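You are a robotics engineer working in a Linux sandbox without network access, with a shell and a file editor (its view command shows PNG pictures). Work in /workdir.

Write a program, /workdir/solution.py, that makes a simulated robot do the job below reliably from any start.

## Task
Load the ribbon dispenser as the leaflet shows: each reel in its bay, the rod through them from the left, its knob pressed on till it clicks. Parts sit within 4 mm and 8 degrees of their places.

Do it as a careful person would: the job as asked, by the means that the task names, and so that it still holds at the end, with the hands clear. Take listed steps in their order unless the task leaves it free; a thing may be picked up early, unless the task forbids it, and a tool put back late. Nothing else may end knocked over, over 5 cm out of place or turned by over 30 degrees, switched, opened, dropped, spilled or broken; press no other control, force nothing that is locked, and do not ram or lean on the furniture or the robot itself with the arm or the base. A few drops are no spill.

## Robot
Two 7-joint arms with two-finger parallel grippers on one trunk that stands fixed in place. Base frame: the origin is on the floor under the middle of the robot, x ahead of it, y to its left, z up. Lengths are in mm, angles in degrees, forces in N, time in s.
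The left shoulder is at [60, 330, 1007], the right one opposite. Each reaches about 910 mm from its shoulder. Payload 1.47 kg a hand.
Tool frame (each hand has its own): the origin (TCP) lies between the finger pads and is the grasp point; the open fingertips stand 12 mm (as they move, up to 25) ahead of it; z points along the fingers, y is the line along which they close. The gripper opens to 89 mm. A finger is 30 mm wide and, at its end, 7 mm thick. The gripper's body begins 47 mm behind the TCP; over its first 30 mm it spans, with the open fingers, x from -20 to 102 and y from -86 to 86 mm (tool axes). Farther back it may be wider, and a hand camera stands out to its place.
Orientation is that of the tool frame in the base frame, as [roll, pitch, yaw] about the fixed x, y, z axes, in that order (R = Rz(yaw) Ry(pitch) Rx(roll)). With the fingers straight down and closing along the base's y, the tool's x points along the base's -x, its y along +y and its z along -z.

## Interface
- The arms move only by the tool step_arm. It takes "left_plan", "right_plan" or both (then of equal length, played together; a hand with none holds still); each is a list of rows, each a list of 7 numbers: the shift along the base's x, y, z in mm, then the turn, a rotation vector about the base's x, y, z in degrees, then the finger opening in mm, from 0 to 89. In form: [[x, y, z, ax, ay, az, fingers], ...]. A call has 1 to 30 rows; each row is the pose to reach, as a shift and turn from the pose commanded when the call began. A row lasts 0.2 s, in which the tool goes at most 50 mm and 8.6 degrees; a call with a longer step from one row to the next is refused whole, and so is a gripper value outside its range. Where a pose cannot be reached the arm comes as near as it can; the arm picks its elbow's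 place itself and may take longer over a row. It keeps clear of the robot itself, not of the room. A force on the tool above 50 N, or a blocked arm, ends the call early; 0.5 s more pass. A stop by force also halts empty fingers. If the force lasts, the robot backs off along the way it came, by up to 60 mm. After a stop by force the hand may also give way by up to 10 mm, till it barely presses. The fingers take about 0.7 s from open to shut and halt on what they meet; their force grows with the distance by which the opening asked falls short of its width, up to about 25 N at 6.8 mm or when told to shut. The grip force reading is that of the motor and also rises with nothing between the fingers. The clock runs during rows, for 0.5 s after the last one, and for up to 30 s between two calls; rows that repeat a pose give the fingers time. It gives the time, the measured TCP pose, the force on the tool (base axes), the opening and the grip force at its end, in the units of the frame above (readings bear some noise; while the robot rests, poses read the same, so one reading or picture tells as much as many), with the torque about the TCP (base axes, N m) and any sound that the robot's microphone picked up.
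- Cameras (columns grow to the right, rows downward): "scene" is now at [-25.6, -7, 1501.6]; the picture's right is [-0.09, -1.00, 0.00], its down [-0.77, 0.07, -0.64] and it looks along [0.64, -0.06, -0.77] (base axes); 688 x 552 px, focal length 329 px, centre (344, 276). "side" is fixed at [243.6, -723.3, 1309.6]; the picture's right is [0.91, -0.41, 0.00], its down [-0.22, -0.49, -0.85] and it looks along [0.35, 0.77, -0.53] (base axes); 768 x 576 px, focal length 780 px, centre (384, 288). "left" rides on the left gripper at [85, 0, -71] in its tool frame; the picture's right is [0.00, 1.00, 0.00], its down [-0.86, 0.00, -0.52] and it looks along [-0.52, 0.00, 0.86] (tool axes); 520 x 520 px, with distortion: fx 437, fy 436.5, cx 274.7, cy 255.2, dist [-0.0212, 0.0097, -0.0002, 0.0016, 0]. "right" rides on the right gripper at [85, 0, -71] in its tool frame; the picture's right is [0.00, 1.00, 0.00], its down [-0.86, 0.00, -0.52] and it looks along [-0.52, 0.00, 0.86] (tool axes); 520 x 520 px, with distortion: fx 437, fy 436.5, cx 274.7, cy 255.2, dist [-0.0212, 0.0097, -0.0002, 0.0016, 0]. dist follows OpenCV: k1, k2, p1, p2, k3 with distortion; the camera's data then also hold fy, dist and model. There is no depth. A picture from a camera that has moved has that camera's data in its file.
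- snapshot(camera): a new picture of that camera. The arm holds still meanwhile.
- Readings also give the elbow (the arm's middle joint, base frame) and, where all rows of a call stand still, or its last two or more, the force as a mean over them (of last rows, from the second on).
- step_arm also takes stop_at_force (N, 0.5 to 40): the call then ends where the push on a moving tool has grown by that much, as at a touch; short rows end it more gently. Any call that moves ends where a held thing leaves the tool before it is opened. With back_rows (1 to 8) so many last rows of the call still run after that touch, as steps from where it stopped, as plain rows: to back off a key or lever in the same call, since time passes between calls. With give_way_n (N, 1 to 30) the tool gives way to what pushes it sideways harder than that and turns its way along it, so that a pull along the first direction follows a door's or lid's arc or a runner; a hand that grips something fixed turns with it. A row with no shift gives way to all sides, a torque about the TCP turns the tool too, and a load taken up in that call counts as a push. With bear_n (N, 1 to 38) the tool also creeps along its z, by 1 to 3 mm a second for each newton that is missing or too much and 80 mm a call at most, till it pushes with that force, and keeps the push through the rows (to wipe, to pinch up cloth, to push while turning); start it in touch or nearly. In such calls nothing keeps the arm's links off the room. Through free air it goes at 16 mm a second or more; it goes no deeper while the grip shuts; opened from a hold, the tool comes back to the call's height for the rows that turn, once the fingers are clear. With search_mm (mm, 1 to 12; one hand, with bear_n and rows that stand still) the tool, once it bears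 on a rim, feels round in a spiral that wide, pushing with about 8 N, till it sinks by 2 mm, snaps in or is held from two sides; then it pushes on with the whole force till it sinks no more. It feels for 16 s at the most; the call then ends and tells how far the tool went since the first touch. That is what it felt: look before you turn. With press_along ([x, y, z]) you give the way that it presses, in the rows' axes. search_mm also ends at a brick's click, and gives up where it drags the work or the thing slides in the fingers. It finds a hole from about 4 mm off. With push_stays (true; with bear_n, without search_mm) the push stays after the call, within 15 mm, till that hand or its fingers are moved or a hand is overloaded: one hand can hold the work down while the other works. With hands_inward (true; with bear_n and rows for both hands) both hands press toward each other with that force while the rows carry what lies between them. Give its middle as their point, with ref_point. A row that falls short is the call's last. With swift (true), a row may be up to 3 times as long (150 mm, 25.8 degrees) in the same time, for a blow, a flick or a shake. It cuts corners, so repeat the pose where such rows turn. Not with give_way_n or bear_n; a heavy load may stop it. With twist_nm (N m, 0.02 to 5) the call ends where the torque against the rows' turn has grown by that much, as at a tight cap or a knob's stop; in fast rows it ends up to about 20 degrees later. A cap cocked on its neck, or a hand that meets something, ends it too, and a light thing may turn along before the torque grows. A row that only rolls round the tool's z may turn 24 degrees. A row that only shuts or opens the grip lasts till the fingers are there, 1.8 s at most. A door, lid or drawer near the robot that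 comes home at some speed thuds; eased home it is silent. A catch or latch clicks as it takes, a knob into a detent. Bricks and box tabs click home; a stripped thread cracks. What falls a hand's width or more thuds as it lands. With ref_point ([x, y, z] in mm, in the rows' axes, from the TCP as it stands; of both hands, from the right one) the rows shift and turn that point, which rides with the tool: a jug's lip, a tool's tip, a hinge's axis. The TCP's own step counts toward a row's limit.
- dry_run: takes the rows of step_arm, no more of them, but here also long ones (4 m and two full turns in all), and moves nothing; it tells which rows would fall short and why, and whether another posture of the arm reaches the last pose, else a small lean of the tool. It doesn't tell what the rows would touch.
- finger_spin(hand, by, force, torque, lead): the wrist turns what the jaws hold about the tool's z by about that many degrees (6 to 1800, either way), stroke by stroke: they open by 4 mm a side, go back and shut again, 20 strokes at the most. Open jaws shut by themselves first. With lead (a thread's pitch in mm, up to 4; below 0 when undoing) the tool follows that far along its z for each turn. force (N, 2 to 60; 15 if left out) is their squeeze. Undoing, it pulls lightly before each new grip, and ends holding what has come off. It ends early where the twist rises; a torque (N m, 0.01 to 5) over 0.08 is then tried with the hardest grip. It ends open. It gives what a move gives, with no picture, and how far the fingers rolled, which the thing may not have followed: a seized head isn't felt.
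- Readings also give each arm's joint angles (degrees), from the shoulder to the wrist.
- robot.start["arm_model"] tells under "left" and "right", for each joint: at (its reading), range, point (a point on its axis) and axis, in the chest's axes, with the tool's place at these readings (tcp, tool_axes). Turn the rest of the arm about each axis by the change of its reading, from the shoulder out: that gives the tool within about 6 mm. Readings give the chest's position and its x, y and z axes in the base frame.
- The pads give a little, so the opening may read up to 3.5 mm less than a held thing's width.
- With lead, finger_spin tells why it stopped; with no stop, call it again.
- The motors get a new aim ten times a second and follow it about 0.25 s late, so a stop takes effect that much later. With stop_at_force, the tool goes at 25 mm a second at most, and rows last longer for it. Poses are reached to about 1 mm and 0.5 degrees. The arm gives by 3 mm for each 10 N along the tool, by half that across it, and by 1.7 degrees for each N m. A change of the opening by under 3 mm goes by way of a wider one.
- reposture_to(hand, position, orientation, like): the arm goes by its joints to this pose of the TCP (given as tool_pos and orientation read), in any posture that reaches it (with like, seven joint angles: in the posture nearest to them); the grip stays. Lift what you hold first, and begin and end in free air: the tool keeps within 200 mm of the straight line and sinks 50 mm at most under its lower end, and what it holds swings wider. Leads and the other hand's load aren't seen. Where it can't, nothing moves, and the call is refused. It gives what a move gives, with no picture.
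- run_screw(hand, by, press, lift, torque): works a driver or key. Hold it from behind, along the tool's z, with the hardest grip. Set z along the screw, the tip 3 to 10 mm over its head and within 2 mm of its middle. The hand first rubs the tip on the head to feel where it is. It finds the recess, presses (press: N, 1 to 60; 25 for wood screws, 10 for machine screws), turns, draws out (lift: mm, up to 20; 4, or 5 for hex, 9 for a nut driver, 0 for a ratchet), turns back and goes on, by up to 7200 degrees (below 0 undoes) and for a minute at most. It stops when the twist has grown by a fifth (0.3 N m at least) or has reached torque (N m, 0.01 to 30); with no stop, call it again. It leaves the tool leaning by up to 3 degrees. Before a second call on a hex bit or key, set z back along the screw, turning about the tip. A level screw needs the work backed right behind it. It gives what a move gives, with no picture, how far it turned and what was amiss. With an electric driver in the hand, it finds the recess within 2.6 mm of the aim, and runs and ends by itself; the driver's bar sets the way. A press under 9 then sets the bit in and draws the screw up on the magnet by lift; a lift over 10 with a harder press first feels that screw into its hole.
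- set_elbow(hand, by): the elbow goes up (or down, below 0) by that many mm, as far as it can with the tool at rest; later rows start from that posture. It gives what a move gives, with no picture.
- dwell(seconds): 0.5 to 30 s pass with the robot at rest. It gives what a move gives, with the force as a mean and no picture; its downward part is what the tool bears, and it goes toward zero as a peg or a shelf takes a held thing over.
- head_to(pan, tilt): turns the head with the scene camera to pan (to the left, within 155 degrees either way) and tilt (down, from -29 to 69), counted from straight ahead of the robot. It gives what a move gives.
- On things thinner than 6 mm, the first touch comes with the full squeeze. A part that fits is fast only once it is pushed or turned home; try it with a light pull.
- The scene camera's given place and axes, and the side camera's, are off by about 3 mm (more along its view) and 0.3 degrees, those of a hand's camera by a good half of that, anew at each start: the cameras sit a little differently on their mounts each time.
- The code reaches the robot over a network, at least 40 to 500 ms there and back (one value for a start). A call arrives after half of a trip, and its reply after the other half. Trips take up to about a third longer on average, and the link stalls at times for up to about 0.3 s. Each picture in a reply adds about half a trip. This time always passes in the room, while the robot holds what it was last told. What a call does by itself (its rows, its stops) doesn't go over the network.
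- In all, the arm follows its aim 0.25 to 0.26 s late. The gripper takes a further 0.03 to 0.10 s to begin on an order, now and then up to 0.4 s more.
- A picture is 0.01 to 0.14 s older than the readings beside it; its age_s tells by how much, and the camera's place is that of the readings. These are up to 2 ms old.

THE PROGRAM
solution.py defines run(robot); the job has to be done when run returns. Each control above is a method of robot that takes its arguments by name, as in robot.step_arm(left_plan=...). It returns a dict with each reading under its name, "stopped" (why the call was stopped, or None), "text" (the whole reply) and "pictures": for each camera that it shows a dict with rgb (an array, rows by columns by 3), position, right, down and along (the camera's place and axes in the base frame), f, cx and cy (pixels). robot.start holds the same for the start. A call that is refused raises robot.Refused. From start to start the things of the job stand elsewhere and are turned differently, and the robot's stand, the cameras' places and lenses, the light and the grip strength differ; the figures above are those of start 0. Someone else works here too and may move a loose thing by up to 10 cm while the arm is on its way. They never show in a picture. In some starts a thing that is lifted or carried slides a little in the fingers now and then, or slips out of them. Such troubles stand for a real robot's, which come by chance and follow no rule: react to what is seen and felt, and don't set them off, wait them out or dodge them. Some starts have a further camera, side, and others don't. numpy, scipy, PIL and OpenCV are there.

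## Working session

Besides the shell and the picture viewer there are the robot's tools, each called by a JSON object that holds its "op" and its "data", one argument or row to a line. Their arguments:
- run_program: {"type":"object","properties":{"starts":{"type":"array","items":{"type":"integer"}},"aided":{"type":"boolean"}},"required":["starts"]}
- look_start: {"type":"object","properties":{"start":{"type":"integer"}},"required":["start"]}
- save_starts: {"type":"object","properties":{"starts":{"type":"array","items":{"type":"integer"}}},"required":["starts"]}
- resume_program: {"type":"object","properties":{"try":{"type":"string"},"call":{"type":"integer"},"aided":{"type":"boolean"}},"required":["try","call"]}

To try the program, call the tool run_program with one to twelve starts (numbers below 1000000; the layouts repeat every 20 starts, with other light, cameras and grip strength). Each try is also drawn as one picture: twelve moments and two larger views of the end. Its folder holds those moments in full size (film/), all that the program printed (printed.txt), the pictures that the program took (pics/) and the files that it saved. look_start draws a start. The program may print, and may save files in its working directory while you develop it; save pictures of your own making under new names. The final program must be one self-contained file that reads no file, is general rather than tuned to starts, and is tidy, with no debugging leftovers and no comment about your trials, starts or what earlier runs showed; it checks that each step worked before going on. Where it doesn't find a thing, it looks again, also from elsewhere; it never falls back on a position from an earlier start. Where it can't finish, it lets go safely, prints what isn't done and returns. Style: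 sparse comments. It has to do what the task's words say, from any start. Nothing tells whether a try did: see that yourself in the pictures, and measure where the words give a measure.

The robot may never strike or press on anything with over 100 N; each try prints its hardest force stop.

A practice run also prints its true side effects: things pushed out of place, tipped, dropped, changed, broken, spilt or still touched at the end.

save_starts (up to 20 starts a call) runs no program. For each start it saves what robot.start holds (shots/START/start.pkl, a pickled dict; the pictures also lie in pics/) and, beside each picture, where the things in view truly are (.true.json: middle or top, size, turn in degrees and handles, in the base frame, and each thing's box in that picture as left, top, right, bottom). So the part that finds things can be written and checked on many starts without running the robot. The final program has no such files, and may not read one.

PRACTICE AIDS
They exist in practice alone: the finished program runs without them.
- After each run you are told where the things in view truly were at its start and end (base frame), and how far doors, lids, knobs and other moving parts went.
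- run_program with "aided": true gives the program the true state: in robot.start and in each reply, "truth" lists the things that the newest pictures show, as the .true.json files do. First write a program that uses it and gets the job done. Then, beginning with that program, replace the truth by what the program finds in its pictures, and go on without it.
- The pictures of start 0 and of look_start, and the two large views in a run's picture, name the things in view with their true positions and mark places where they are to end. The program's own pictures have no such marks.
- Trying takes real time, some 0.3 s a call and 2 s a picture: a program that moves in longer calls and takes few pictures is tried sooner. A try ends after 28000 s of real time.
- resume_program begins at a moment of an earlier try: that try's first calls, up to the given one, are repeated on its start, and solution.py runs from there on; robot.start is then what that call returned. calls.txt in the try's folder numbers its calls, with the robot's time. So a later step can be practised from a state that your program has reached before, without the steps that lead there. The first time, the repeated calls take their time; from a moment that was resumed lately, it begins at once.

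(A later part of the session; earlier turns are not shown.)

View /workdir/v/a.png

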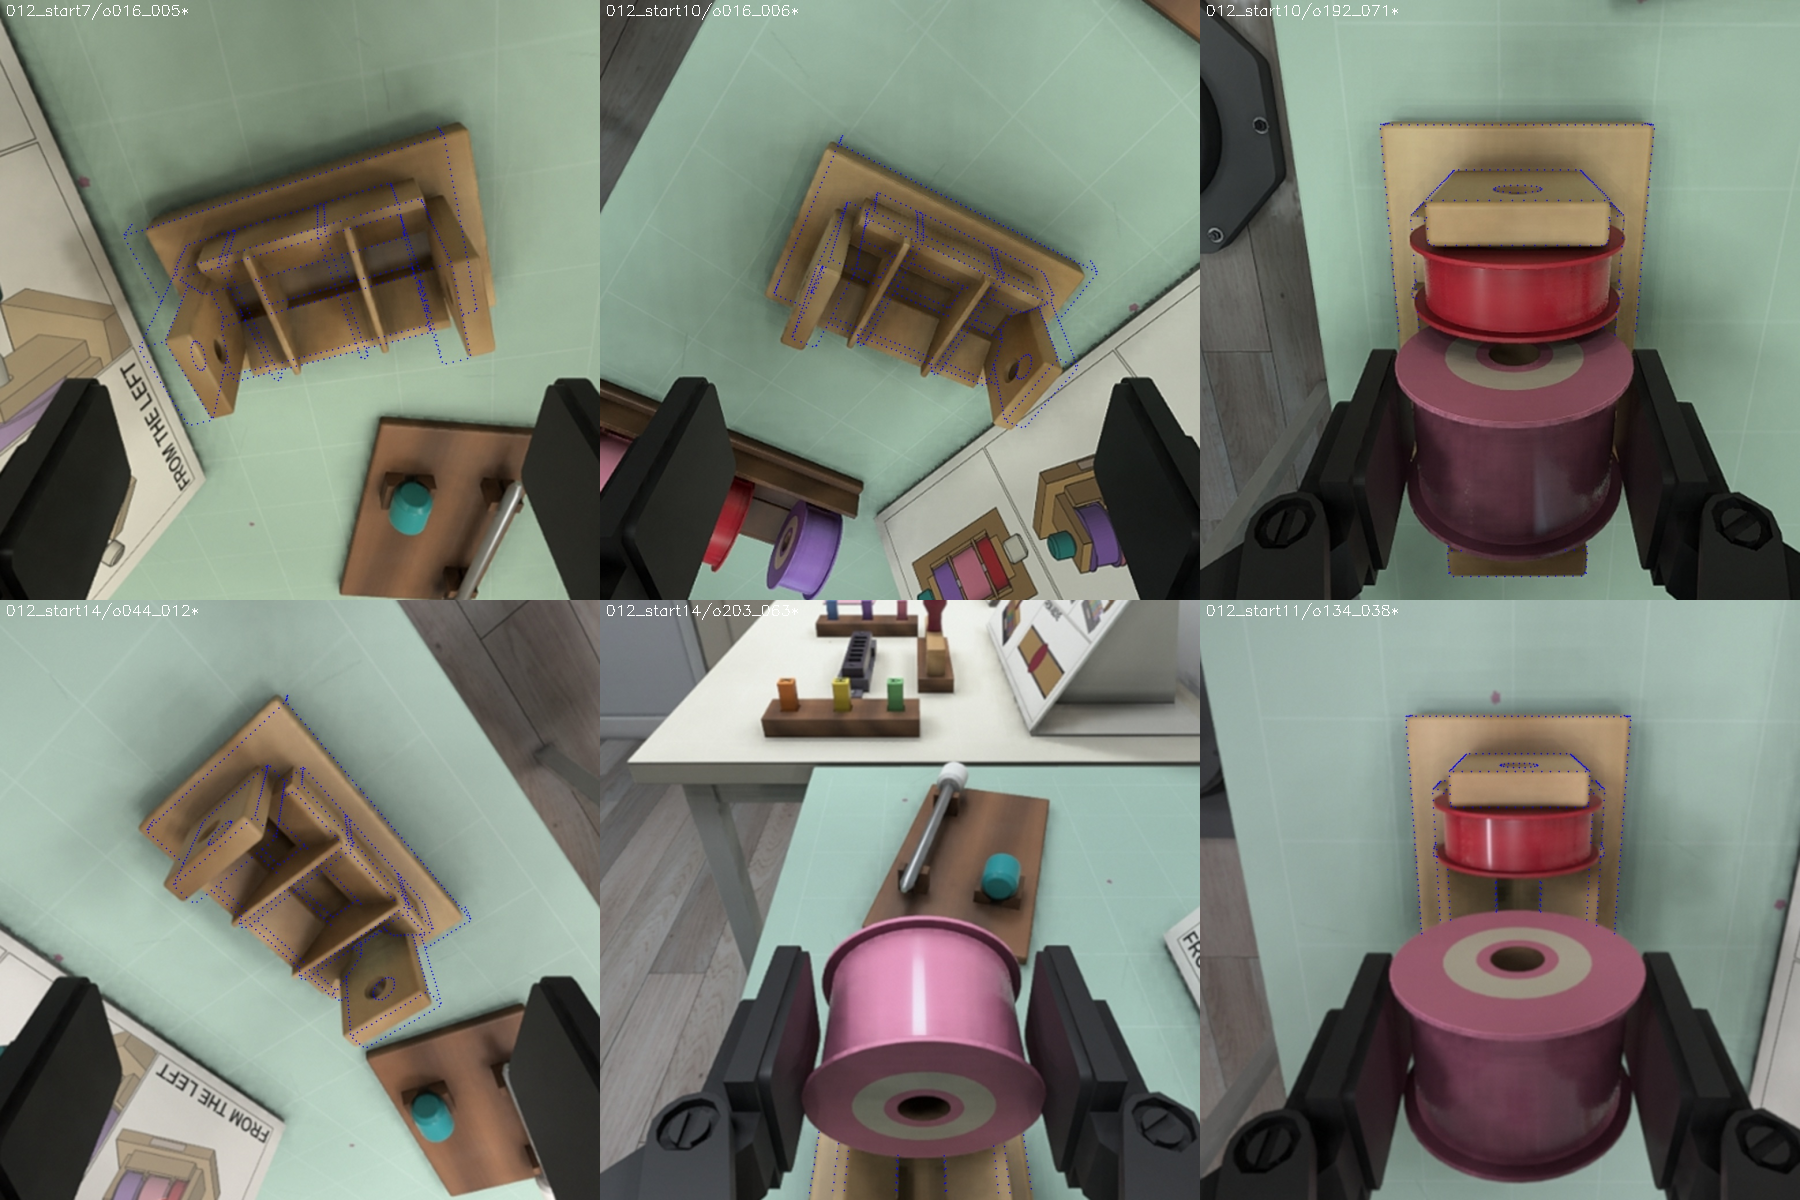

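```bash
cd /workdir; awk '/^  +145 /{f=1} f' runs/012_start2/log.txt | head -24 | cut -c1-220;  awk '/^  +141 /{f=1} f' runs/012_start13/log.txt | head -24 | cut -c1-220; python - <<'EOF'
import cv2,glob,numpy as np
fs=['012_start2/o159_*','012_start13/o155_*','012_start11/o260_*']
ims=[cv2.resize(cv2.imread(sorted(glob.glob('runs/'+f))[0]),(600,600),interpolation=cv2.INTER_AREA) for f in fs]
for i,f in zip(ims,fs): cv2.putText(i,f,(5,15),0,.5,(255,255,255),1)
cv2.imwrite('v/a.png',np.hstack(ims))
EOF
```

```text
  145 308.8 right n2 [ 0.3 -1.9 -1.4  0.   0.1 -0.   0. ]  -> [624.8, -26.4, 824.9] F [-0.1, 1.4, -0.4] gap 53.8 J [ 18  84 -79]  
  146 310.0 right n2 [ 0.7 -0.6 -0.3 -0.1  0.1 -0.   0. ]  -> [625.2, -26.4, 825.0] F [-2.0, 2.1, -0.6] gap 53.8 J [ 18  84 -79]  
  147 311.2 right n2 [ 0.4 -0.6 -0.4 -0.1  0.   0.   0. ]  -> [625.9, -27.0, 825.5] F [-1.4, 2.5, -0.6] gap 53.8 J [ 18  83 -79]  
  148 312.4 right n2 [-0.1 -0.2 -0.8  0.1  0.   0.   0. ]  -> [626.1, -27.2, 824.2] F [0.0, 2.2, 0.7] gap 53.8 J [ 18  83 -79]  
  149 314.6 right n7 [ 0.  0. -3.  0.  0.  0.  0.] 2.5 -> [626.2, -27.5, 820.5] F [-0.9, 1.6, 0.2] gap 53.8 J [ 18  83 -79]  
  150 315.7 right n2 [-0.3  0.2  0.6  0.1  0.   0.   0. ]  -> [626.2, -27.6, 820.5] F [-0.5, 2.9, 1.3] gap 53.8 J [ 18  83 -79]  
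  151 316.9 right n2 [-0.3  0.3  0.6  0.1  0.   0.   0. ]  -> [625.4, -28.0, 821.8] F [-0.4, 0.1, -0.5] gap 53.8 J [ 18  84 -79]  
  152 318.0 right n2 [ 0.3  0.5 -0.3  0.1  0.   0.   0. ]  -> [626.3, -27.2, 821.7] F [0.3, -0.2, -0.3] gap 53.8 J [ 18  83 -79]  
  153 320.4 right n8 [ 0.   0.  -3.5  0.   0.   0.   0. ] 2.5 -> [626.2, -27.0, 817.9] F [-0.4, 0.2, -0.8] gap 53.8 J [ 18  83 -79]  
  154 322.6 right n7 [  0.   0. -10.   0.   0.   0.   0.] 4 -> [626.1, -27.0, 809.9] F [-1.0, -1.1, 3.4] gap 53.8 J [ 18  84 -79]  
  155 324.0 right n11 [ 0.  0. -6.  0.  0.  0.  0.] 2.5 -> [626.1, -27.0, 809.7] F [0.4, -0.4, 0.1] gap 53.8 J [ 18  84 -79] stopped in row 3 (right hand): the force on the tool changed by as much as was asked; the comma
  157 327.2 right n6 [-0.3 -0.2 55.7  0.1  0.   0.   0. ]  -> [625.7, -27.1, 865.7] F [-0.17, 0.07, -0.56] gap 53.8 J [ 19  81 -79]  
  159 None snapshot right {'taken': ''} cpu 30
track purple reel [625.96 -28.4  851.95] yaw -74.66 pitch 1.12 match [0.36] ('local', array([-3.69, -0.03, 13.2 ]), array([-56.2 ,  -0.42, -11.15])) ([626.0, -27.0, 852.0], -167.0, 90)
TROUBLE the purple reel does not show in the fingers
  160 331.6 left n3 [ 0.   0.   0.1 -0.4 -0.1 -0.  89. ]  -> [350.0, 430.1, 1029.6] F [-0.01, -0.35, 0.1] gap 88.7 J [  0 137 -90]  
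  161 333.0 right n3 [-0.   0.1  0.   0.1  0.2  0.   0. ]  -> [625.7, -27.1, 865.6] F [-0.05, -0.06, -0.26] gap 53.8 J [ 19  81 -79]  
  162 334.3 right n3 [0.  0.  9.4 0.  0.  0.  0. ]  -> [625.4, -27.1, 875.0] F [-0.13, 0.5, -0.34] gap 53.8 J [ 19  80 -79]  
  163 340.6 right n26 [-275.5 -402.9  155.   -10.3    0.1  -35.6    0. ]  -> [351.0, -429.9, 1030.0] F [0.13, -0.08, -0.58] gap 53.8 J [ -3 137 -88]  
  164 345.8 left n22 [ 244.7 -453.5 -139.5    1.1   -0.2  -60.1   89. ]  -> [594.4, -23.3, 889.6] F [0.09, 0.03, 0.3] gap 88.7 J [ 25  76 -87]  
  166 None snapshot left {'taken': ''} cpu 32
track stand [617.7    1.77 740.  ] yaw -73.99 pitch -0.00 match [0.53]  ([618.0, 2.0, 774.0], -74.0, 0)
track red reel [608.03  34.2  789.58] yaw -74.27 pitch 0.43 match [0.62] ('local', array([-33.83,  -0.35,  49.58]), array([57.29, -0.28,  0.43])) ([608.0, 34.0, 789.0], 16.0, 90)
verify 0.5 red reel [608.03  34.2  789.58] yaw -74.27 pitch 0.43 match [0.62] ('local', array([-33.83,  -0.35,  49.58]), array([57.29, -0.28,  0.43])) ([608.0, 34.0, 789.0], 16.0, 90)
  141 285.2 right n3 [ -0.    2.2 -13.4  -0.5   0.1   0.3   0. ]  -> [634.6, -60.6, 853.1] F [-0.18, -0.33, -0.36] gap 54.1 J [ 26  88 -61]  
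  142 287.8 right n10 [  0.   0. -27.   0.   0.   0.   0.] 3 -> [632.8, -60.4, 825.9] F [0.3, 0.8, 0.0] gap 54.1 J [ 25  89 -61]  
  144 None snapshot right {'taken': ''} cpu 32
track purple reel [633.15 -61.5  813.5 ] yaw 88.95 pitch -0.17 match [0.6] ('local', array([-3.37,  0.26, 12.41]), array([56.5 , -0.17,  9.52])) ([633.0, -61.0, 812.0], -179.0, 90)
track stand [634.54 -32.7  740.  ] yaw -91.15 pitch -0.00 match [0.61]  ([634.0, -32.0, 774.0], -91.0, 0)
  145 290.4 right n2 [ 0.6 -1.3 -1.4  0.1  0.1 -0.1  0. ]  -> [634.1, -61.2, 825.3] F [0.6, 0.2, -1.1] gap 54.1 J [ 25  89 -61]  
  146 291.4 right n2 [-0.3 -0.6 -0.7  0.1  0.1 -0.1  0. ]  -> [634.1, -61.2, 824.1] F [1.0, 0.3, -0.9] gap 54.1 J [ 25  89 -61]  
  147 292.5 right n2 [-0.3 -0.6  0.1  0.1  0.1 -0.1  0. ]  -> [633.9, -62.2, 824.1] F [0.5, 0.1, -1.1] gap 54.1 J [ 25  89 -61]  
  148 294.5 right n7 [ 0.  0. -3.  0.  0.  0.  0.] 2.5 -> [633.8, -61.9, 821.4] F [0.0, 0.0, 0.0] gap 54.1 J [ 25  89 -61]  
  149 296.7 right n8 [ 0.   0.  -3.5  0.   0.   0.   0. ] 2.5 -> [633.8, -61.8, 818.1] F [0.6, 0.1, -0.3] gap 54.1 J [ 25  90 -61]  
  150 298.7 right n7 [  0.   0. -10.   0.   0.   0.   0.] 4 -> [634.2, -61.5, 809.9] F [-2.4, -1.2, 3.2] gap 54.1 J [ 24  90 -61]  
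  151 300.3 right n11 [ 0.  0. -6.  0.  0.  0.  0.] 2.5 -> [634.2, -61.7, 809.5] F [-0.6, 0.1, 1.2] gap 54.1 J [ 25  90 -61] stopped in row 5 (right hand): the force on the tool changed by as much as was asked; the comma
  153 303.2 right n6 [-0.5 -0.3 55.8 -0.1  0.1 -0.2  0. ]  -> [633.2, -63.4, 865.0] F [0.2, 0.09, 0.05] gap 54.1 J [ 26  88 -61]  
  155 None snapshot right {'taken': ''} cpu 32
track purple reel [633.26 -65.7  851.26] yaw 88.10 pitch -0.97 match [0.38] ('local', array([-4.52,  0.2 , 12.97]), array([56.32,  0.25, 10.51])) ([633.0, -64.0, 851.0], 178.0, 90)
TROUBLE the purple reel does not show in the fingers
  156 306.9 left n3 [ 0.   0.1  0.4  0.  -0.1 -0.  89. ]  -> [350.3, 429.8, 1030.2] F [0.08, -0.06, 0.03] gap 88.6 J [  1 137 -89]  
  157 308.1 right n3 [-0.2 -0.7 -0.4  0.   0.1 -0.2  0. ]  -> [633.2, -64.3, 864.6] F [0.16, 0.14, -0.56] gap 54.1 J [ 26  88 -61]  
  158 309.3 right n3 [ 0.  0. 10.  0. -0.  0.  0.]  -> [633.8, -63.3, 874.7] F [-0.05, 0.07, -0.4] gap 54.1 J [ 26  87 -61]  
  159 315.2 right n25 [-283.5 -366.6  155.2   -9.5    1.5  -18.3    0. ]  -> [350.3, -430.2, 1029.6] F [0.07, 0.02, 0.06] gap 54.1 J [  5 137 -92]  {'heard': 'thud, thud'}
  160 320.5 left n23 [ 261.1 -490.8 -139.9    0.7    0.   -60.2   89. ]  -> [611.4, -60.9, 890.6] F [0.09, 0.19, 0.0] gap 88.6 J [ 25  60 -85]  
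  162 None snapshot left {'taken': ''} cpu 34
track stand [634.31 -32.24 740.  ] yaw -91.13 pitch 0.00 match [0.5]  ([634.0, -32.0, 774.0], -91.0, 0)
track red reel [634.91   2.37 789.15] yaw -91.49 pitch 0.92 match [0.61] ('local', array([-34.62,  -0.08,  49.15]), array([57.29, -0.36,  0.92])) ([635.0, 3.0, 789.0], -1.0, 90)
```

View /workdir/v/a.png

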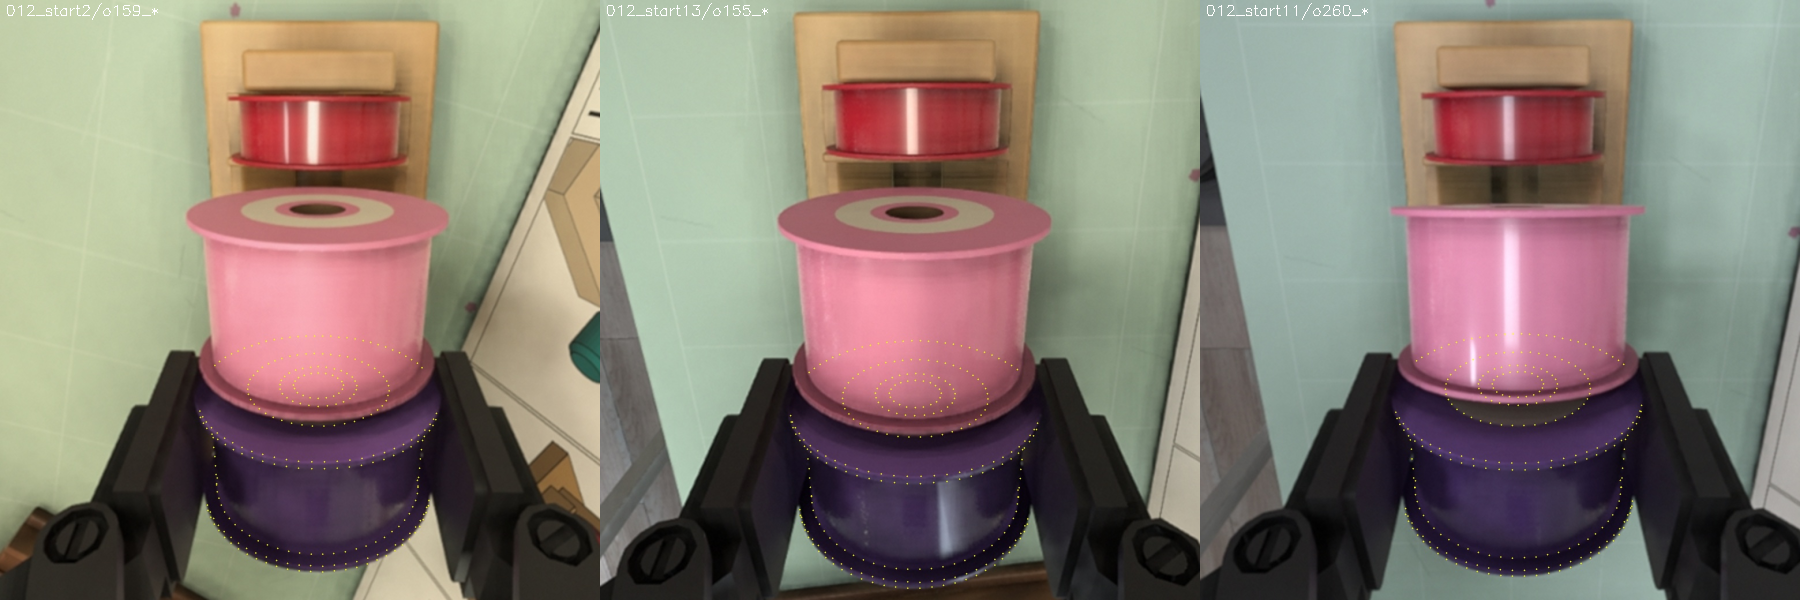

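```bash
cd /workdir; awk '/^  +6[0-9] /{f=1} f' runs/012_start8/log.txt | head -92 | cut -c1-215 | sed 's/stopped in row.*/STOP/; s/None snapshot.*/snap/'
```

```text
  60 145.5 right n3 [0. 0. 0. 0. 0. 0. 0.]  -> [694.0, -242.1, 791.4] F [0.09, 0.05, -0.18] gap 54.0 J [-9 95 12]  
  61 147.6 right n7 [ 0.  0. 85.  0.  0.  0.  0.]  -> [693.5, -242.5, 876.5] F [-0.09, 0.3, -0.16] gap 53.6 J [-10  93  13]  
  62 152.8 right n22 [-81.7 257.5  -9.4  -0.3   0.5  95.9   0. ]  -> [611.0, 15.7, 867.3] F [-0.25, 0.26, -0.48] gap 53.6 J [ 17  83 -58]  
  64 snap
track red reel [611.23  18.53 855.87] yaw 89.72 pitch -0.23 match [0.66] ('local', array([ 0.96,  0.19, 11.86]), array([56.45, -0.13,  9.79])) ([611.0, 18.0, 854.0], -5.0, 90)
track stand [611.93 -16.66 740.  ] yaw -89.84 pitch 0.00 match [0.59]  ([612.0, -17.0, 774.0], -90.0, 0)
  65 155.8 right n3 [  0.3  -2.7 -15.3   0.3   0.    0.4   0. ]  -> [611.4, 12.0, 851.6] F [-0.05, 0.05, -0.26] gap 53.6 J [ 17  85 -60]  
  66 158.6 right n10 [  0.   0. -27.   0.   0.   0.   0.] 3 -> [612.7, 11.5, 824.7] F [-0.1, 0.0, -0.1] gap 53.6 J [ 17  86 -60]  
  68 snap
track red reel [613.    14.75 813.79] yaw 90.31 pitch 0.39 match [0.58] ('local', array([ 0.97,  0.17, 11.97]), array([56.47, -0.25,  9.66])) ([613.0, 15.0, 812.0], 2.0, 90)
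track stand [611.66 -17.27 740.  ] yaw -89.91 pitch 0.00 match [0.55]  ([612.0, -17.0, 774.0], -90.0, 0)
  69 161.4 right n2 [-1.   1.9 -1.6 -0.3  0.1 -0.2  0. ]  -> [612.1, 13.8, 823.2] F [0.4, 0.5, -0.4] gap 53.6 J [ 16  85 -59]  
  70 162.5 right n2 [-0.5  0.4 -0.   0.1 -0.2 -0.1  0. ]  -> [611.7, 13.8, 823.2] F [0.6, 1.2, 0.3] gap 53.6 J [ 16  85 -59]  
  71 163.6 right n2 [-0.2  0.4 -0.   0.1  0.1  0.2  0. ]  -> [611.8, 13.8, 823.2] F [-0.2, -0.5, 0.1] gap 53.6 J [ 16  85 -59]  
  72 164.7 right n2 [-0.3  0.4 -0.   0.1  0.1  0.2  0. ]  -> [611.2, 15.1, 823.5] F [-0.7, 0.2, -0.4] gap 53.6 J [ 16  85 -59]  
  73 165.8 right n2 [ 0.2 -0.5 -0.3  0.1 -0.2 -0.1  0. ]  -> [610.9, 14.9, 823.3] F [0.2, 0.4, 0.5] gap 53.6 J [ 17  86 -59]  
  74 166.9 right n2 [ 0.4 -0.4 -0.1 -0.3  0.1 -0.2  0. ]  -> [611.3, 15.0, 823.5] F [-0.6, 1.0, 0.3] gap 53.6 J [ 16  85 -59]  
  75 168.0 right n2 [ 0.1 -0.4 -0.3  0.1 -0.2  0.2  0. ]  -> [611.1, 14.8, 823.0] F [0.2, 0.3, 0.1] gap 53.6 J [ 16  85 -59]  
  76 169.1 right n2 [ 0.2 -0.3  0.1  0.1  0.1 -0.2  0. ]  -> [611.2, 14.9, 823.0] F [-0.1, -0.3, -0.4] gap 53.6 J [ 16  85 -59]  
  77 171.3 right n7 [ 0.  0. -3.  0.  0.  0.  0.] 2.5 -> [611.4, 13.9, 821.9] F [-0.3, 0.5, 0.3] gap 53.6 J [ 16  85 -59] STOP
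  79 174.2 right n5 [ 0.   0.5 42.2  0.1  0.2 -0.2  0. ]  -> [611.2, 13.0, 864.4] F [0.25, -0.1, -0.07] gap 53.6 J [ 17  83 -59]  
  81 snap
track red reel [611.5   16.09 853.03] yaw 89.63 pitch 0.05 match [0.65] ('local', array([ 1.08,  0.13, 11.92]), array([56.47, -0.18,  9.7 ])) ([611.0, 16.0, 852.0], -2.0, 90)
track stand [611.95 -16.58 740.  ] yaw -89.76 pitch 0.00 match [0.59]  ([612.0, -17.0, 774.0], -90.0, 0)
  82 177.2 right n3 [  0.4  -1.1 -12.2  -0.   -0.1   0.4   0. ]  -> [611.6, 11.9, 851.8] F [-0.14, -0.5, -0.35] gap 53.6 J [ 17  84 -59]  
  83 179.9 right n10 [  0.   0. -27.   0.   0.   0.   0.] 3 -> [611.7, 13.3, 822.0] F [-0.5, 0.2, 0.5] gap 53.6 J [ 17  85 -59]  
  85 snap
track red reel [611.69  16.38 810.45] yaw 90.18 pitch 0.04 match [0.57] ('local', array([ 0.94,  0.15, 12.08]), array([56.47, -0.23,  9.72])) ([612.0, 16.0, 809.0], -2.0, 90)
track stand [611.58 -17.04 740.  ] yaw -89.91 pitch -0.00 match [0.56]  ([612.0, -17.0, 774.0], -90.0, 0)
  86 182.8 right n2 [-0.2  0.3  0.7 -0.  -0.2 -0.1  0. ]  -> [611.4, 14.4, 823.7] F [0.3, -0.2, 0.6] gap 53.6 J [ 17  86 -59]  
  87 183.9 right n2 [-0.  -0.4 -0.3 -0.   0.1 -0.1  0. ]  -> [611.2, 13.5, 824.0] F [-0.5, -0.2, -0.1] gap 53.6 J [ 17  86 -59]  
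  88 185.0 right n2 [ 0.1  0.3 -0.5 -0.   0.1 -0.1  0. ]  -> [611.8, 13.5, 822.9] F [0.3, -0.2, -0.4] gap 53.6 J [ 17  85 -59]  
  89 186.2 right n2 [-0.3  0.3  0.2 -0.  -0.2 -0.1  0. ]  -> [611.7, 13.5, 823.8] F [-0.8, 0.9, -0.7] gap 53.6 J [ 17  86 -59]  
  90 187.2 right n2 [-0.2  0.3 -0.4 -0.   0.1 -0.1  0. ]  -> [611.8, 13.7, 822.4] F [-0.2, 0.2, -0.2] gap 53.6 J [ 17  85 -59]  
  91 188.8 right n7 [ 0.  0. -3.  0.  0.  0.  0.] 2.5 -> [611.3, 13.7, 821.9] F [0.5, 0.0, 0.8] gap 53.6 J [ 17  86 -59] STOP
  93 191.7 right n5 [ 0.1  0.2 42.3 -0.1 -0.1  0.2  0. ]  -> [611.6, 14.4, 864.3] F [-0.1, -0.14, 0.24] gap 53.6 J [ 17  83 -58]  
  95 snap
track red reel [611.93  17.39 852.82] yaw 89.79 pitch 0.09 match [0.64] ('local', array([ 0.97,  0.13, 11.83]), array([56.46, -0.17,  9.76])) ([612.0, 17.0, 851.0], -2.0, 90)
track stand [611.73 -16.69 740.  ] yaw -89.85 pitch 0.00 match [0.59]  ([612.0, -17.0, 774.0], -90.0, 0)
  96 194.8 right n3 [  0.   -1.5 -12.3   0.   -0.    0.2   0. ]  -> [612.4, 11.6, 852.1] F [0.02, 0.18, -0.46] gap 53.6 J [ 17  84 -59]  
  97 195.9 right n2 [-0.6  0.7 -0.1  0.   0.1 -0.1  0. ]  -> [611.5, 12.7, 851.1] F [-0.6, 0.6, -0.4] gap 53.6 J [ 17  85 -59]  
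  98 198.6 right n10 [  0.   0. -27.   0.   0.   0.   0.] 3 -> [608.9, 13.0, 825.6] F [0.6, 0.7, -0.2] gap 53.6 J [ 17  86 -59]  
  100 snap
track red reel [609.18  15.97 814.3 ] yaw 90.29 pitch 0.04 match [0.59] ('local', array([ 0.95,  0.14, 11.94]), array([56.47, -0.22,  9.71])) ([609.0, 16.0, 813.0], -2.0, 90)
track stand [611.87 -17.02 740.  ] yaw -89.84 pitch 0.00 match [0.56]  ([612.0, -17.0, 774.0], -90.0, 0)
  101 201.6 right n2 [ 1.8  1.6 -2.  -0.   0.1 -0.1  0. ]  -> [611.5, 14.2, 823.9] F [-0.3, 0.4, -0.3] gap 53.6 J [ 17  85 -59]  
  102 202.7 right n2 [ 0.1  0.8 -0.6 -0.  -0.2 -0.1  0. ]  -> [612.2, 15.1, 823.4] F [-0.5, 0.5, -0.3] gap 53.6 J [ 17  85 -59]  
  103 204.8 right n7 [ 0.  0. -3.  0.  0.  0.  0.] 2.5 -> [613.1, 15.8, 819.5] F [0.3, 0.3, -0.5] gap 53.6 J [ 17  85 -59]  
  104 205.9 right n2 [-1.  -0.3  0.4  0.   0.1 -0.1  0. ]  -> [611.2, 15.7, 819.5] F [0.1, -0.4, 0.3] gap 53.6 J [ 17  85 -58]  
  105 207.0 right n2 [ 0.3 -0.3  0.4  0.  -0.   0.2  0. ]  -> [611.5, 15.5, 819.9] F [-0.8, 0.1, -0.4] gap 53.6 J [ 17  85 -59]  
  106 209.3 right n8 [ 0.   0.  -3.5  0.   0.   0.   0. ] 2.5 -> [611.4, 15.4, 817.4] F [0.6, -0.1, -0.4] gap 53.6 J [ 17  85 -59]  
  107 211.4 right n7 [  0.   0. -10.   0.   0.   0.   0.] 4 -> [612.8, 14.5, 806.5] F [-0.4, 0.3, 1.0] gap 53.6 J [ 17  85 -59]  
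  108 212.9 right n11 [ 0.  0. -6.  0.  0.  0.  0.] 2.5 -> [612.9, 14.5, 806.5] F [0.3, 0.6, 0.4] gap 53.6 J [ 17  85 -59] STOP
  110 216.1 right n6 [-1.3  0.8 57.6  0.1  0.  -0.2  0. ]  -> [610.9, 16.8, 864.9] F [-0.18, -0.02, -0.37] gap 53.6 J [ 18  83 -58]  
TROUBLE the red reel does not go into its bay
  111 217.4 left n3 [ 0.   0.3  0.1  0.   0.   0.  89. ]  -> [350.0, 430.8, 1030.1] F [0.36, -0.02, 0.33] gap 88.7 J [  1 137 -90]  
  112 218.7 right n3 [-0.4  0.6  0.2 -0.  -0.   0.1  0. ]  -> [610.8, 17.8, 864.5] F [0.17, -0.14, -0.2] gap 53.6 J [ 18  83 -58]  
  113 220.0 right n3 [0.  0.  8.9 0.  0.  0.  0. ]  -> [610.5, 17.5, 873.5] F [0.42, -0.05, 0.25] gap 53.6 J [ 18  83 -58]  
  114 226.4 right n27 [-260.7 -447.1  156.4   -9.6    1.8  -20.     0. ]  -> [348.9, -431.5, 1029.8] F [-0.05, -0.26, 0.06] gap 52.8 J [ -6 137 -86]  
  115 231.5 left n22 [ 239.6 -474.6 -140.1    1.    -0.1  -59.8   89. ]  -> [589.1, -43.7, 889.3] F [0.0, 0.09, 0.05] gap 88.7 J [ 26  74 -84]  
  117 snap
track stand [611.33 -17.33 740.  ] yaw -90.05 pitch 0.00 match [0.56]  ([611.0, -17.0, 774.0], -90.0, 0)
  118 240.4 left n22 [-239.3  474.2  140.3   -0.9    0.2   60.    89. ]  -> [351.7, 429.7, 1030.2] F [-0.14, 0.13, 0.17] gap 88.7 J [  1 137 -89]  
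  119 246.8 right n28 [ 261.8  445.1 -165.8    9.6   -1.8   19.8    0. ]  -> [611.1, 14.8, 865.3] F [0.01, 0.27, -0.1] gap 52.8 J [ 16  83 -59]  
  121 snap
track red reel [610.64  12.26 850.86] yaw 91.89 pitch 1.94 match [0.27] ('local', array([-4.98, -0.55, 13.9 ]), array([56.72, -2.09,  7.83])) ([611.0, 16.0, 857.0], 6.0, 89)
slid red reel [611.37  16.26 858.08] yaw 89.81 pitch 1.45 match [0.65] ('local', array([0.2 , 0.16, 7.46]), array([56.69, -0.01,  8.32])) ([611.0, 16.0, 857.0], 6.0, 89)
track stand [611.47 -17.3  740.  ] yaw -89.78 pitch 0.00 match [0.59]  ([611.0, -17.0, 774.0], -90.0, 0)
  122 250.9 right n3 [  0.   -0.8 -16.8  -1.4   0.    0.4   0. ]  -> [611.0, 14.5, 849.0] F [-0.23, 0.0, -0.56] gap 52.8 J [ 16  83 -58]  
  123 252.0 right n2 [ 0.1 -0.6 -0.8 -0.   0.1 -0.1  0. ]  -> [611.0, 13.8, 848.2] F [-0.2, -0.9, -0.5] gap 52.8 J [ 16  84 -58]  
  124 254.7 right n10 [  0.   0. -27.   0.   0.   0.   0.] 3 -> [611.6, 13.3, 818.4] F [-0.5, 0.6, 0.8] gap 52.8 J [ 15  85 -59]  
  126 snap
track red reel [611.6   14.5  811.16] yaw 90.39 pitch 0.10 match [0.59] ('local', array([0.11, 0.19, 7.44]), array([56.7 , -0.11,  8.27])) ([611.0, 14.0, 810.0], -1.0, 90)
track stand [611.59 -17.69 740.  ] yaw -89.81 pitch 0.00 match [0.53]  ([611.0, -17.0, 774.0], -90.0, 0)
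  127 257.6 right n2 [-0.1  1.7  0.2 -0.1  0.1 -0.1  0. ]  -> [610.6, 14.2, 818.6] F [0.0, 0.8, -0.4] gap 52.8 J [ 15  85 -58]  
  128 258.7 right n2 [ 0.5  1.1  0.2 -0.1  0.1  0.2  0. ]  -> [611.6, 15.3, 819.7] F [0.0, 0.4, 0.2] gap 52.8 J [ 16  84 -58]  
  129 259.8 right n2 [-0.2  0.3 -0.6 -0.1 -0.3 -0.1  0. ]  -> [611.5, 16.3, 818.7] F [-0.5, -0.8, 0.4] gap 52.8 J [ 15  84 -58]  
  130 260.9 right n2 [-0.1 -0.4  0.1 -0.1  0.1  0.2  0. ]  -> [611.6, 15.9, 819.8] F [-0.1, -0.8, -0.5] gap 52.8 J [ 15  84 -58]  
  131 262.0 right n2 [-0.2 -0.1 -0.7  0.3  0.1 -0.1  0. ]  -> [610.4, 16.3, 818.7] F [-0.6, -0.4, -1.1] gap 52.8 J [ 16  84 -58]  
  132 263.1 right n2 [ 0.6 -0.4  0.1 -0.1  0.1 -0.1  0. ]  -> [611.3, 14.8, 818.6] F [0.4, 0.1, 0.0] gap 52.8 J [ 15  84 -58]  
  133 264.2 right n2 [-0.   0.6  0.2 -0.1 -0.1  0.   0. ]  -> [611.1, 16.1, 818.5] F [-0.2, -0.4, -1.2] gap 52.8 J [ 15  84 -58]  
  134 265.3 right n2 [ 0.1 -0.3  0.2 -0.1 -0.1  0.   0. ]  -> [612.3, 16.1, 818.6] F [0.3, -0.6, 0.3] gap 52.8 J [ 15  84 -58]  
  135 267.4 right n7 [ 0.  0. -3.  0.  0.  0.  0.] 2.5 -> [612.5, 15.4, 817.2] F [0.3, -0.1, 0.9] gap 52.8 J [ 15  84 -58]  
  136 268.5 right n2 [-0.8  0.2 -1.   0.   0.2  0.1  0. ]  -> [612.0, 15.6, 817.2] F [1.4, -0.4, 2.9] gap 52.8 J [ 15  84 -58]  
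  137 269.6 right n2 [-0.5  0.1 -1.   0.   0.1  0.1  0. ]  -> [611.9, 15.6, 817.2] F [0.7, -1.4, 2.3] gap 52.8 J [ 15  84 -58]  
  138 270.7 right n2 [-0.4  0.1 -1.   0.   0.   0.1  0. ]  -> [611.9, 15.8, 817.2] F [-0.1, -0.7, 6.0] gap 52.8 J [ 15  84 -58]  
  139 271.9 right n2 [-0.4 -0.1 -1.   0.1  0.1  0.1  0. ]  -> [610.9, 16.2, 812.3] F [-0.6, 0.1, 1.0] gap 52.8 J [ 15  84 -58]  
  140 272.9 right n2 [ 0.3 -0.3  2.5  0.  -0.1  0.1  0. ]  -> [611.3, 15.7, 813.6] F [-0.5, 0.8, -1.4] gap 52.8 J [ 16  84 -59]  
  141 274.1 right n2 [-0.   0.   1.6 -0.1 -0.1 -0.3  0. ]  -> [611.4, 15.8, 816.0] F [-0.3, -0.1, -0.9] gap 52.8 J [ 15  84 -58]  
  142 276.4 right n8 [ 0.   0.  -3.5  0.   0.   0.   0. ] 2.5 -> [610.6, 15.6, 812.3] F [-0.1, 0.5, -0.4] gap 52.8 J [ 15  84 -58]  
  143 278.5 right n7 [  0.   0. -10.   0.   0.   0.   0.] 4 -> [610.6, 15.7, 806.3] F [-0.1, -0.1, -0.3] gap 52.8 J [ 15  84 -58] STOP
  145 281.6 right n6 [ 0.7  0.  53.5  0.2 -0.1  0.1  0. ]  -> [611.6, 15.7, 859.7] F [-0.1, 0.05, -0.26] gap 52.8 J [ 16  82 -58]  
```

```bash
cd /workdir; awk '/^  +50[4-9] /{f=1} f' runs/012_start10/log.txt | head -44 | cut -c1-215 | sed 's/stopped in row.*/STOP/; s/None snapshot.*/snap/';  awk '/^  +64[5-9] /{f=1} f' runs/012_start11/log.txt | head -16 | cut -c1-215 | sed 's/stopped in row.*/STOP/; s/None snapshot.*/snap/'; python - <<'EOF'
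import cv2,glob,numpy as np
fs=['012_start10/o528_*','012_start11/o653_*','012_start12/o344_*']
ims=[cv2.resize(cv2.imread(sorted(glob.glob('runs/'+f))[0]),(600,600),interpolation=cv2.INTER_AREA) for f in fs]
for i,f in zip(ims,fs): cv2.putText(i,f,(5,15),0,.5,(255,255,255),1)
cv2.imwrite('v/a.png',np.hstack(ims))
EOF
```

```text
  504 1133.0 right n4 [-0.  -1.   9.1  0.2  0.1  0.7  0. ]  -> [631.1, -146.6, 862.2] F [-0.19, 0.03, 0.06] gap 20.9 J [ 23  92 -63]  
  505 1135.9 right n11 [ -0.1  -0.2 -54.8   0.    0.    0.    0. ] 6 -> [630.4, -148.1, 807.5] F [0.0, 0.6, 0.4] gap 20.9 J [ 22  94 -62]  
  506 1137.7 left n3 [0. 0. 0. 0. 0. 0. 0.]  -> [351.6, 429.2, 1029.3] F [-0.21, 0.03, -0.01] gap 0.0 J [-14 137 -81]  
  507 1142.6 left n21 [ 279.3 -365.7 -169.9  -26.2   18.4   68.6    0. ]  -> [630.6, 65.2, 858.0] F [0.17, -0.47, 0.0] gap 0.0 J [ 5 96 -6]  
  508 1145.2 left n10 [ -0.3  -0.6 -49.1   0.    0.    0.    0. ] 6 -> [628.5, 64.4, 812.4] F [-0.1, 0.0, 0.0] gap 0.0 J [  6  98 -10]  
  509 1146.3 left n2 [ 1.1 -0.3 -1.9  0.1 -0.1 -0.   0. ]  -> [629.8, 63.6, 810.1] F [-0.4, -0.3, 0.0] gap 0.0 J [  6  97 -10]  
  510 1148.9 left n10 [ 0.  -9.5 -0.   0.   0.   0.   0. ] 2.5 -> [631.2, 54.7, 809.0] F [0.3, -0.5, 0.5] gap 0.0 J [ 6 96 -9]  
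  512 snap
track knob [ 630.34 -139.89  791.72] yaw 90.26 pitch -0.21 match [0.69] ('local', array([ 8.47, -0.2 , 16.15]), array([57.3 , -0.06,  0.01])) ([631.0, -140.0, 791.0], -179.0, 90)
track stand [630.23 -42.05 740.  ] yaw -89.77 pitch 0.00 match [0.46]  ([631.0, -42.0, 774.0], -90.0, 0)
  513 1151.8 right n3 [-0.2  8.9  0.2  0.2 -0.  -0.   0. ]  -> [629.8, -139.8, 808.0] F [-0.27, -0.11, 0.18] gap 20.9 J [ 22  94 -61]  
  514 1152.8 right n2 [ 0.7  1.2 -0.4  0.1 -0.1 -0.   0. ]  -> [630.9, -137.6, 807.1] F [-0.9, 0.1, 0.1] gap 20.9 J [ 22  94 -61]  
  515 1155.9 right n12 [-0. 11. -0.  0.  0.  0.  0.] 4 -> [630.5, -125.3, 807.8] F [-0.7, 0.1, -0.5] gap 20.9 J [ 22  92 -60]  
  516 1157.1 right n3 [-0.  2. -0.  0.  0.  0.  0.] 20 -> [630.9, -124.6, 807.7] F [-0.7, 0.3, 0.3] gap 20.9 J [ 22  92 -60]  
  517 1158.3 right n3 [-0.  2. -0.  0.  0.  0.  0.] 20 -> [631.1, -122.8, 807.7] F [-0.5, -1.7, 2.6] gap 20.9 J [ 22  92 -60]  
  518 1159.6 right n3 [-0.  2. -0.  0.  0.  0.  0.] 20 -> [631.3, -119.3, 807.7] F [-1.0, -0.2, 1.4] gap 20.9 J [ 22  92 -60]  
  519 1160.8 right n3 [-0.  2. -0.  0.  0.  0.  0.] 20 -> [631.8, -119.2, 807.9] F [-1.1, -1.2, 3.0] gap 20.9 J [ 22  91 -60]  
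  520 1162.1 right n3 [-0.  2. -0.  0.  0.  0.  0.] 20 -> [631.4, -117.5, 808.0] F [0.6, -2.0, -0.2] gap 20.9 J [ 22  91 -60]  
  521 1163.3 right n3 [-0.  2. -0.  0.  0.  0.  0.] 20 -> [631.8, -117.4, 807.8] F [-2.9, -7.4, 3.6] gap 20.9 J [ 22  91 -59]  
  522 1164.6 right n3 [-0.  2. -0.  0.  0.  0.  0.] 20 -> [632.1, -117.0, 808.0] F [-3.5, -7.9, 3.0] gap 20.9 J [ 22  91 -59]  {'heard': 'snap'}
  523 1165.8 right n3 [ 1.2 -4.3  0.7 -0.1  0.2  0.   0. ]  -> [631.7, -117.0, 808.3] F [-1.46, -2.26, 2.03] gap 20.9 J [ 22  91 -60]  
  524 1167.1 left n3 [-0. 12. -0.  0. -0.  0.  0.]  -> [630.5, 66.5, 809.8] F [0.03, 0.2, -0.06] gap 0.0 J [  6  97 -10]  
  525 1168.7 left n5 [ 0.   0.  50.9 -0.  -0.   0.   0. ]  -> [630.6, 66.9, 860.5] F [-0.12, 0.07, -0.17] gap 0.0 J [ 5 96 -6]  
  526 1170.3 right n5 [ 0. -9. -0.  0.  0.  0.  0.] 10 -> [631.4, -121.7, 808.1] F [0.0, 3.0, -0.7] gap 20.9 J [ 22  92 -60]  
  528 snap
track knob [ 631.3  -115.82  789.76] yaw 86.54 pitch -3.83 match [0.7] ('local', array([ 5.92, -0.01, 18.36]), array([57.03,  3.76,  4.01])) ([631.0, -113.0, 791.0], 180.0, 90)
likeliest [0.88 0.71]
pulled [73.56 -0.1  49.76] True
  529 1173.7 right n5 [-0.5 -9.   0.6  0.   0.   0.   0. ] 10 -> [631.2, -133.2, 808.2] F [1.0, 2.7, -0.4] gap 20.9 J [ 22  93 -61]  
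  531 snap
track knob [ 631.08 -130.48  786.68] yaw 86.37 pitch -4.59 match [0.34] ('local', array([ 2.68, -0.17, 21.52]), array([56.98,  3.82,  4.68])) ([631.0, -124.0, 791.0], 180.0, 90)
slid knob [ 631.41 -137.77  784.23] yaw 85.15 pitch 42.59 match [0.45] ('local', array([-4.61,  0.14, 23.96]), array([ 42.09,   3.65, -38.71])) ([631.0, -124.0, 791.0], 180.0, 90)
likeliest [0.43 0.47]
pulled [68.87  0.08 44.23] True
  532 1177.5 right n5 [-0.6 -6.6 -6.1  0.   0.   0.   0. ] 10 -> [631.4, -135.7, 808.0] F [-1.6, 6.6, 5.9] gap 20.9 J [ 22  94 -62]  
  534 snap
track knob [ 630.96 -120.8   802.26] yaw 86.96 pitch 43.43 match [0.65] ('local', array([14.86, -0.42,  5.87]), array([ 41.87,   2.64, -39.02])) ([631.0, -127.0, 791.0], 179.0, 90)
likeliest [0.62 0.71]
pulled [68.61 -0.44 62.26] True
  535 1181.3 right n6 [ 0.   0.  57.5 -0.   0.   0.   0. ]  -> [631.0, -142.8, 859.3] F [-0.69, -0.07, -4.36] gap 20.9 J [ 23  92 -63]  
TROUBLE the knob is not fast
  536 1182.6 left n3 [-0.1  0.4  0.1 -0.1  0.1  0.   0. ]  -> [630.4, 67.9, 860.1] F [0.1, -0.04, 0.05] gap 0.0 J [ 5 97 -6]  
  537 1183.8 right n3 [-0.2 -0.3 -0.2  0.   0.  -0.1  0. ]  -> [630.8, -142.5, 859.5] F [0.31, -1.33, -3.41] gap 20.9 J [ 23  92 -63]  
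  538 1189.2 right n23 [-280.8 -287.5  170.5   -0.2   -0.2  -20.1    0. ]  -> [350.9, -428.9, 1031.7] F [0.12, -0.02, -5.24] gap 20.9 J [  5 137 -92]  
  645 1393.5 right n3 [-0.1  2.   0.   0.   0.   0.   0. ] 20 -> [579.7, -148.2, 807.0] F [1.9, 0.3, 1.6] gap 21.4 J [ 42 107 -52]  
  646 1394.9 right n3 [-0.1  2.   0.   0.   0.   0.   0. ] 20 -> [579.4, -146.3, 807.3] F [1.3, -2.9, 0.0] gap 21.4 J [ 42 107 -52]  
  647 1396.2 right n3 [-0.1  2.   0.   0.   0.   0.   0. ] 20 -> [579.5, -145.8, 807.5] F [1.5, -4.2, 1.2] gap 21.4 J [ 42 107 -52]  {'heard': 'snap'}
  648 1397.6 right n3 [ 0.6 -2.5  0.8 -0.2 -0.1 -0.1  0. ]  -> [579.6, -145.8, 807.5] F [0.69, -1.37, -0.23] gap 21.4 J [ 42 107 -52]  
  649 1399.0 left n3 [-0.4 12.   0.  -0.  -0.  -0.   0. ]  -> [573.4, 38.4, 808.9] F [0.43, 0.14, 0.06] gap 0.0 J [ 19 111  -5]  
  650 1400.8 left n5 [ 0.   0.  50.4  0.   0.   0.   0. ]  -> [573.4, 39.8, 860.5] F [-0.15, 0.01, 0.06] gap 0.0 J [ 18 110  -1]  
  651 1402.5 right n5 [ 0.3 -9.   0.   0.   0.   0.   0. ] 10 -> [579.9, -154.2, 807.7] F [1.0, 2.6, -0.9] gap 21.4 J [ 42 108 -53]  
  653 snap
track knob [ 579.11 -148.52  788.86] yaw 90.69 pitch -5.74 match [0.49] ('local', array([ 5.87, -0.72, 18.89]), array([57.05,  1.  ,  5.23])) ([580.0, -145.0, 792.0], 1.0, 90)
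likeliest [0.6  0.59]
pulled [78.92 -0.47 48.86] True
  654 1406.7 right n5 [ 0.1 -9.   0.9  0.   0.   0.   0. ] 10 -> [579.2, -163.1, 808.0] F [0.4, 1.2, -0.7] gap 21.4 J [ 42 108 -54]  
  656 snap
track knob [ 578.59 -160.97  785.92] yaw 90.61 pitch -5.46 match [0.33] ('local', array([ 2.33, -0.55, 22.06]), array([57.07,  0.98,  4.95])) ([579.0, -154.0, 792.0], 0.0, 90)
TROUBLE the knob does not show in the fingers
  657 1410.6 left n3 [-0.1  0.6  0.2  0.   0.   0.   0. ]  -> [573.4, 39.8, 860.4] F [-0.09, -0.07, 0.38] gap 0.0 J [ 18 110  -1]  
```

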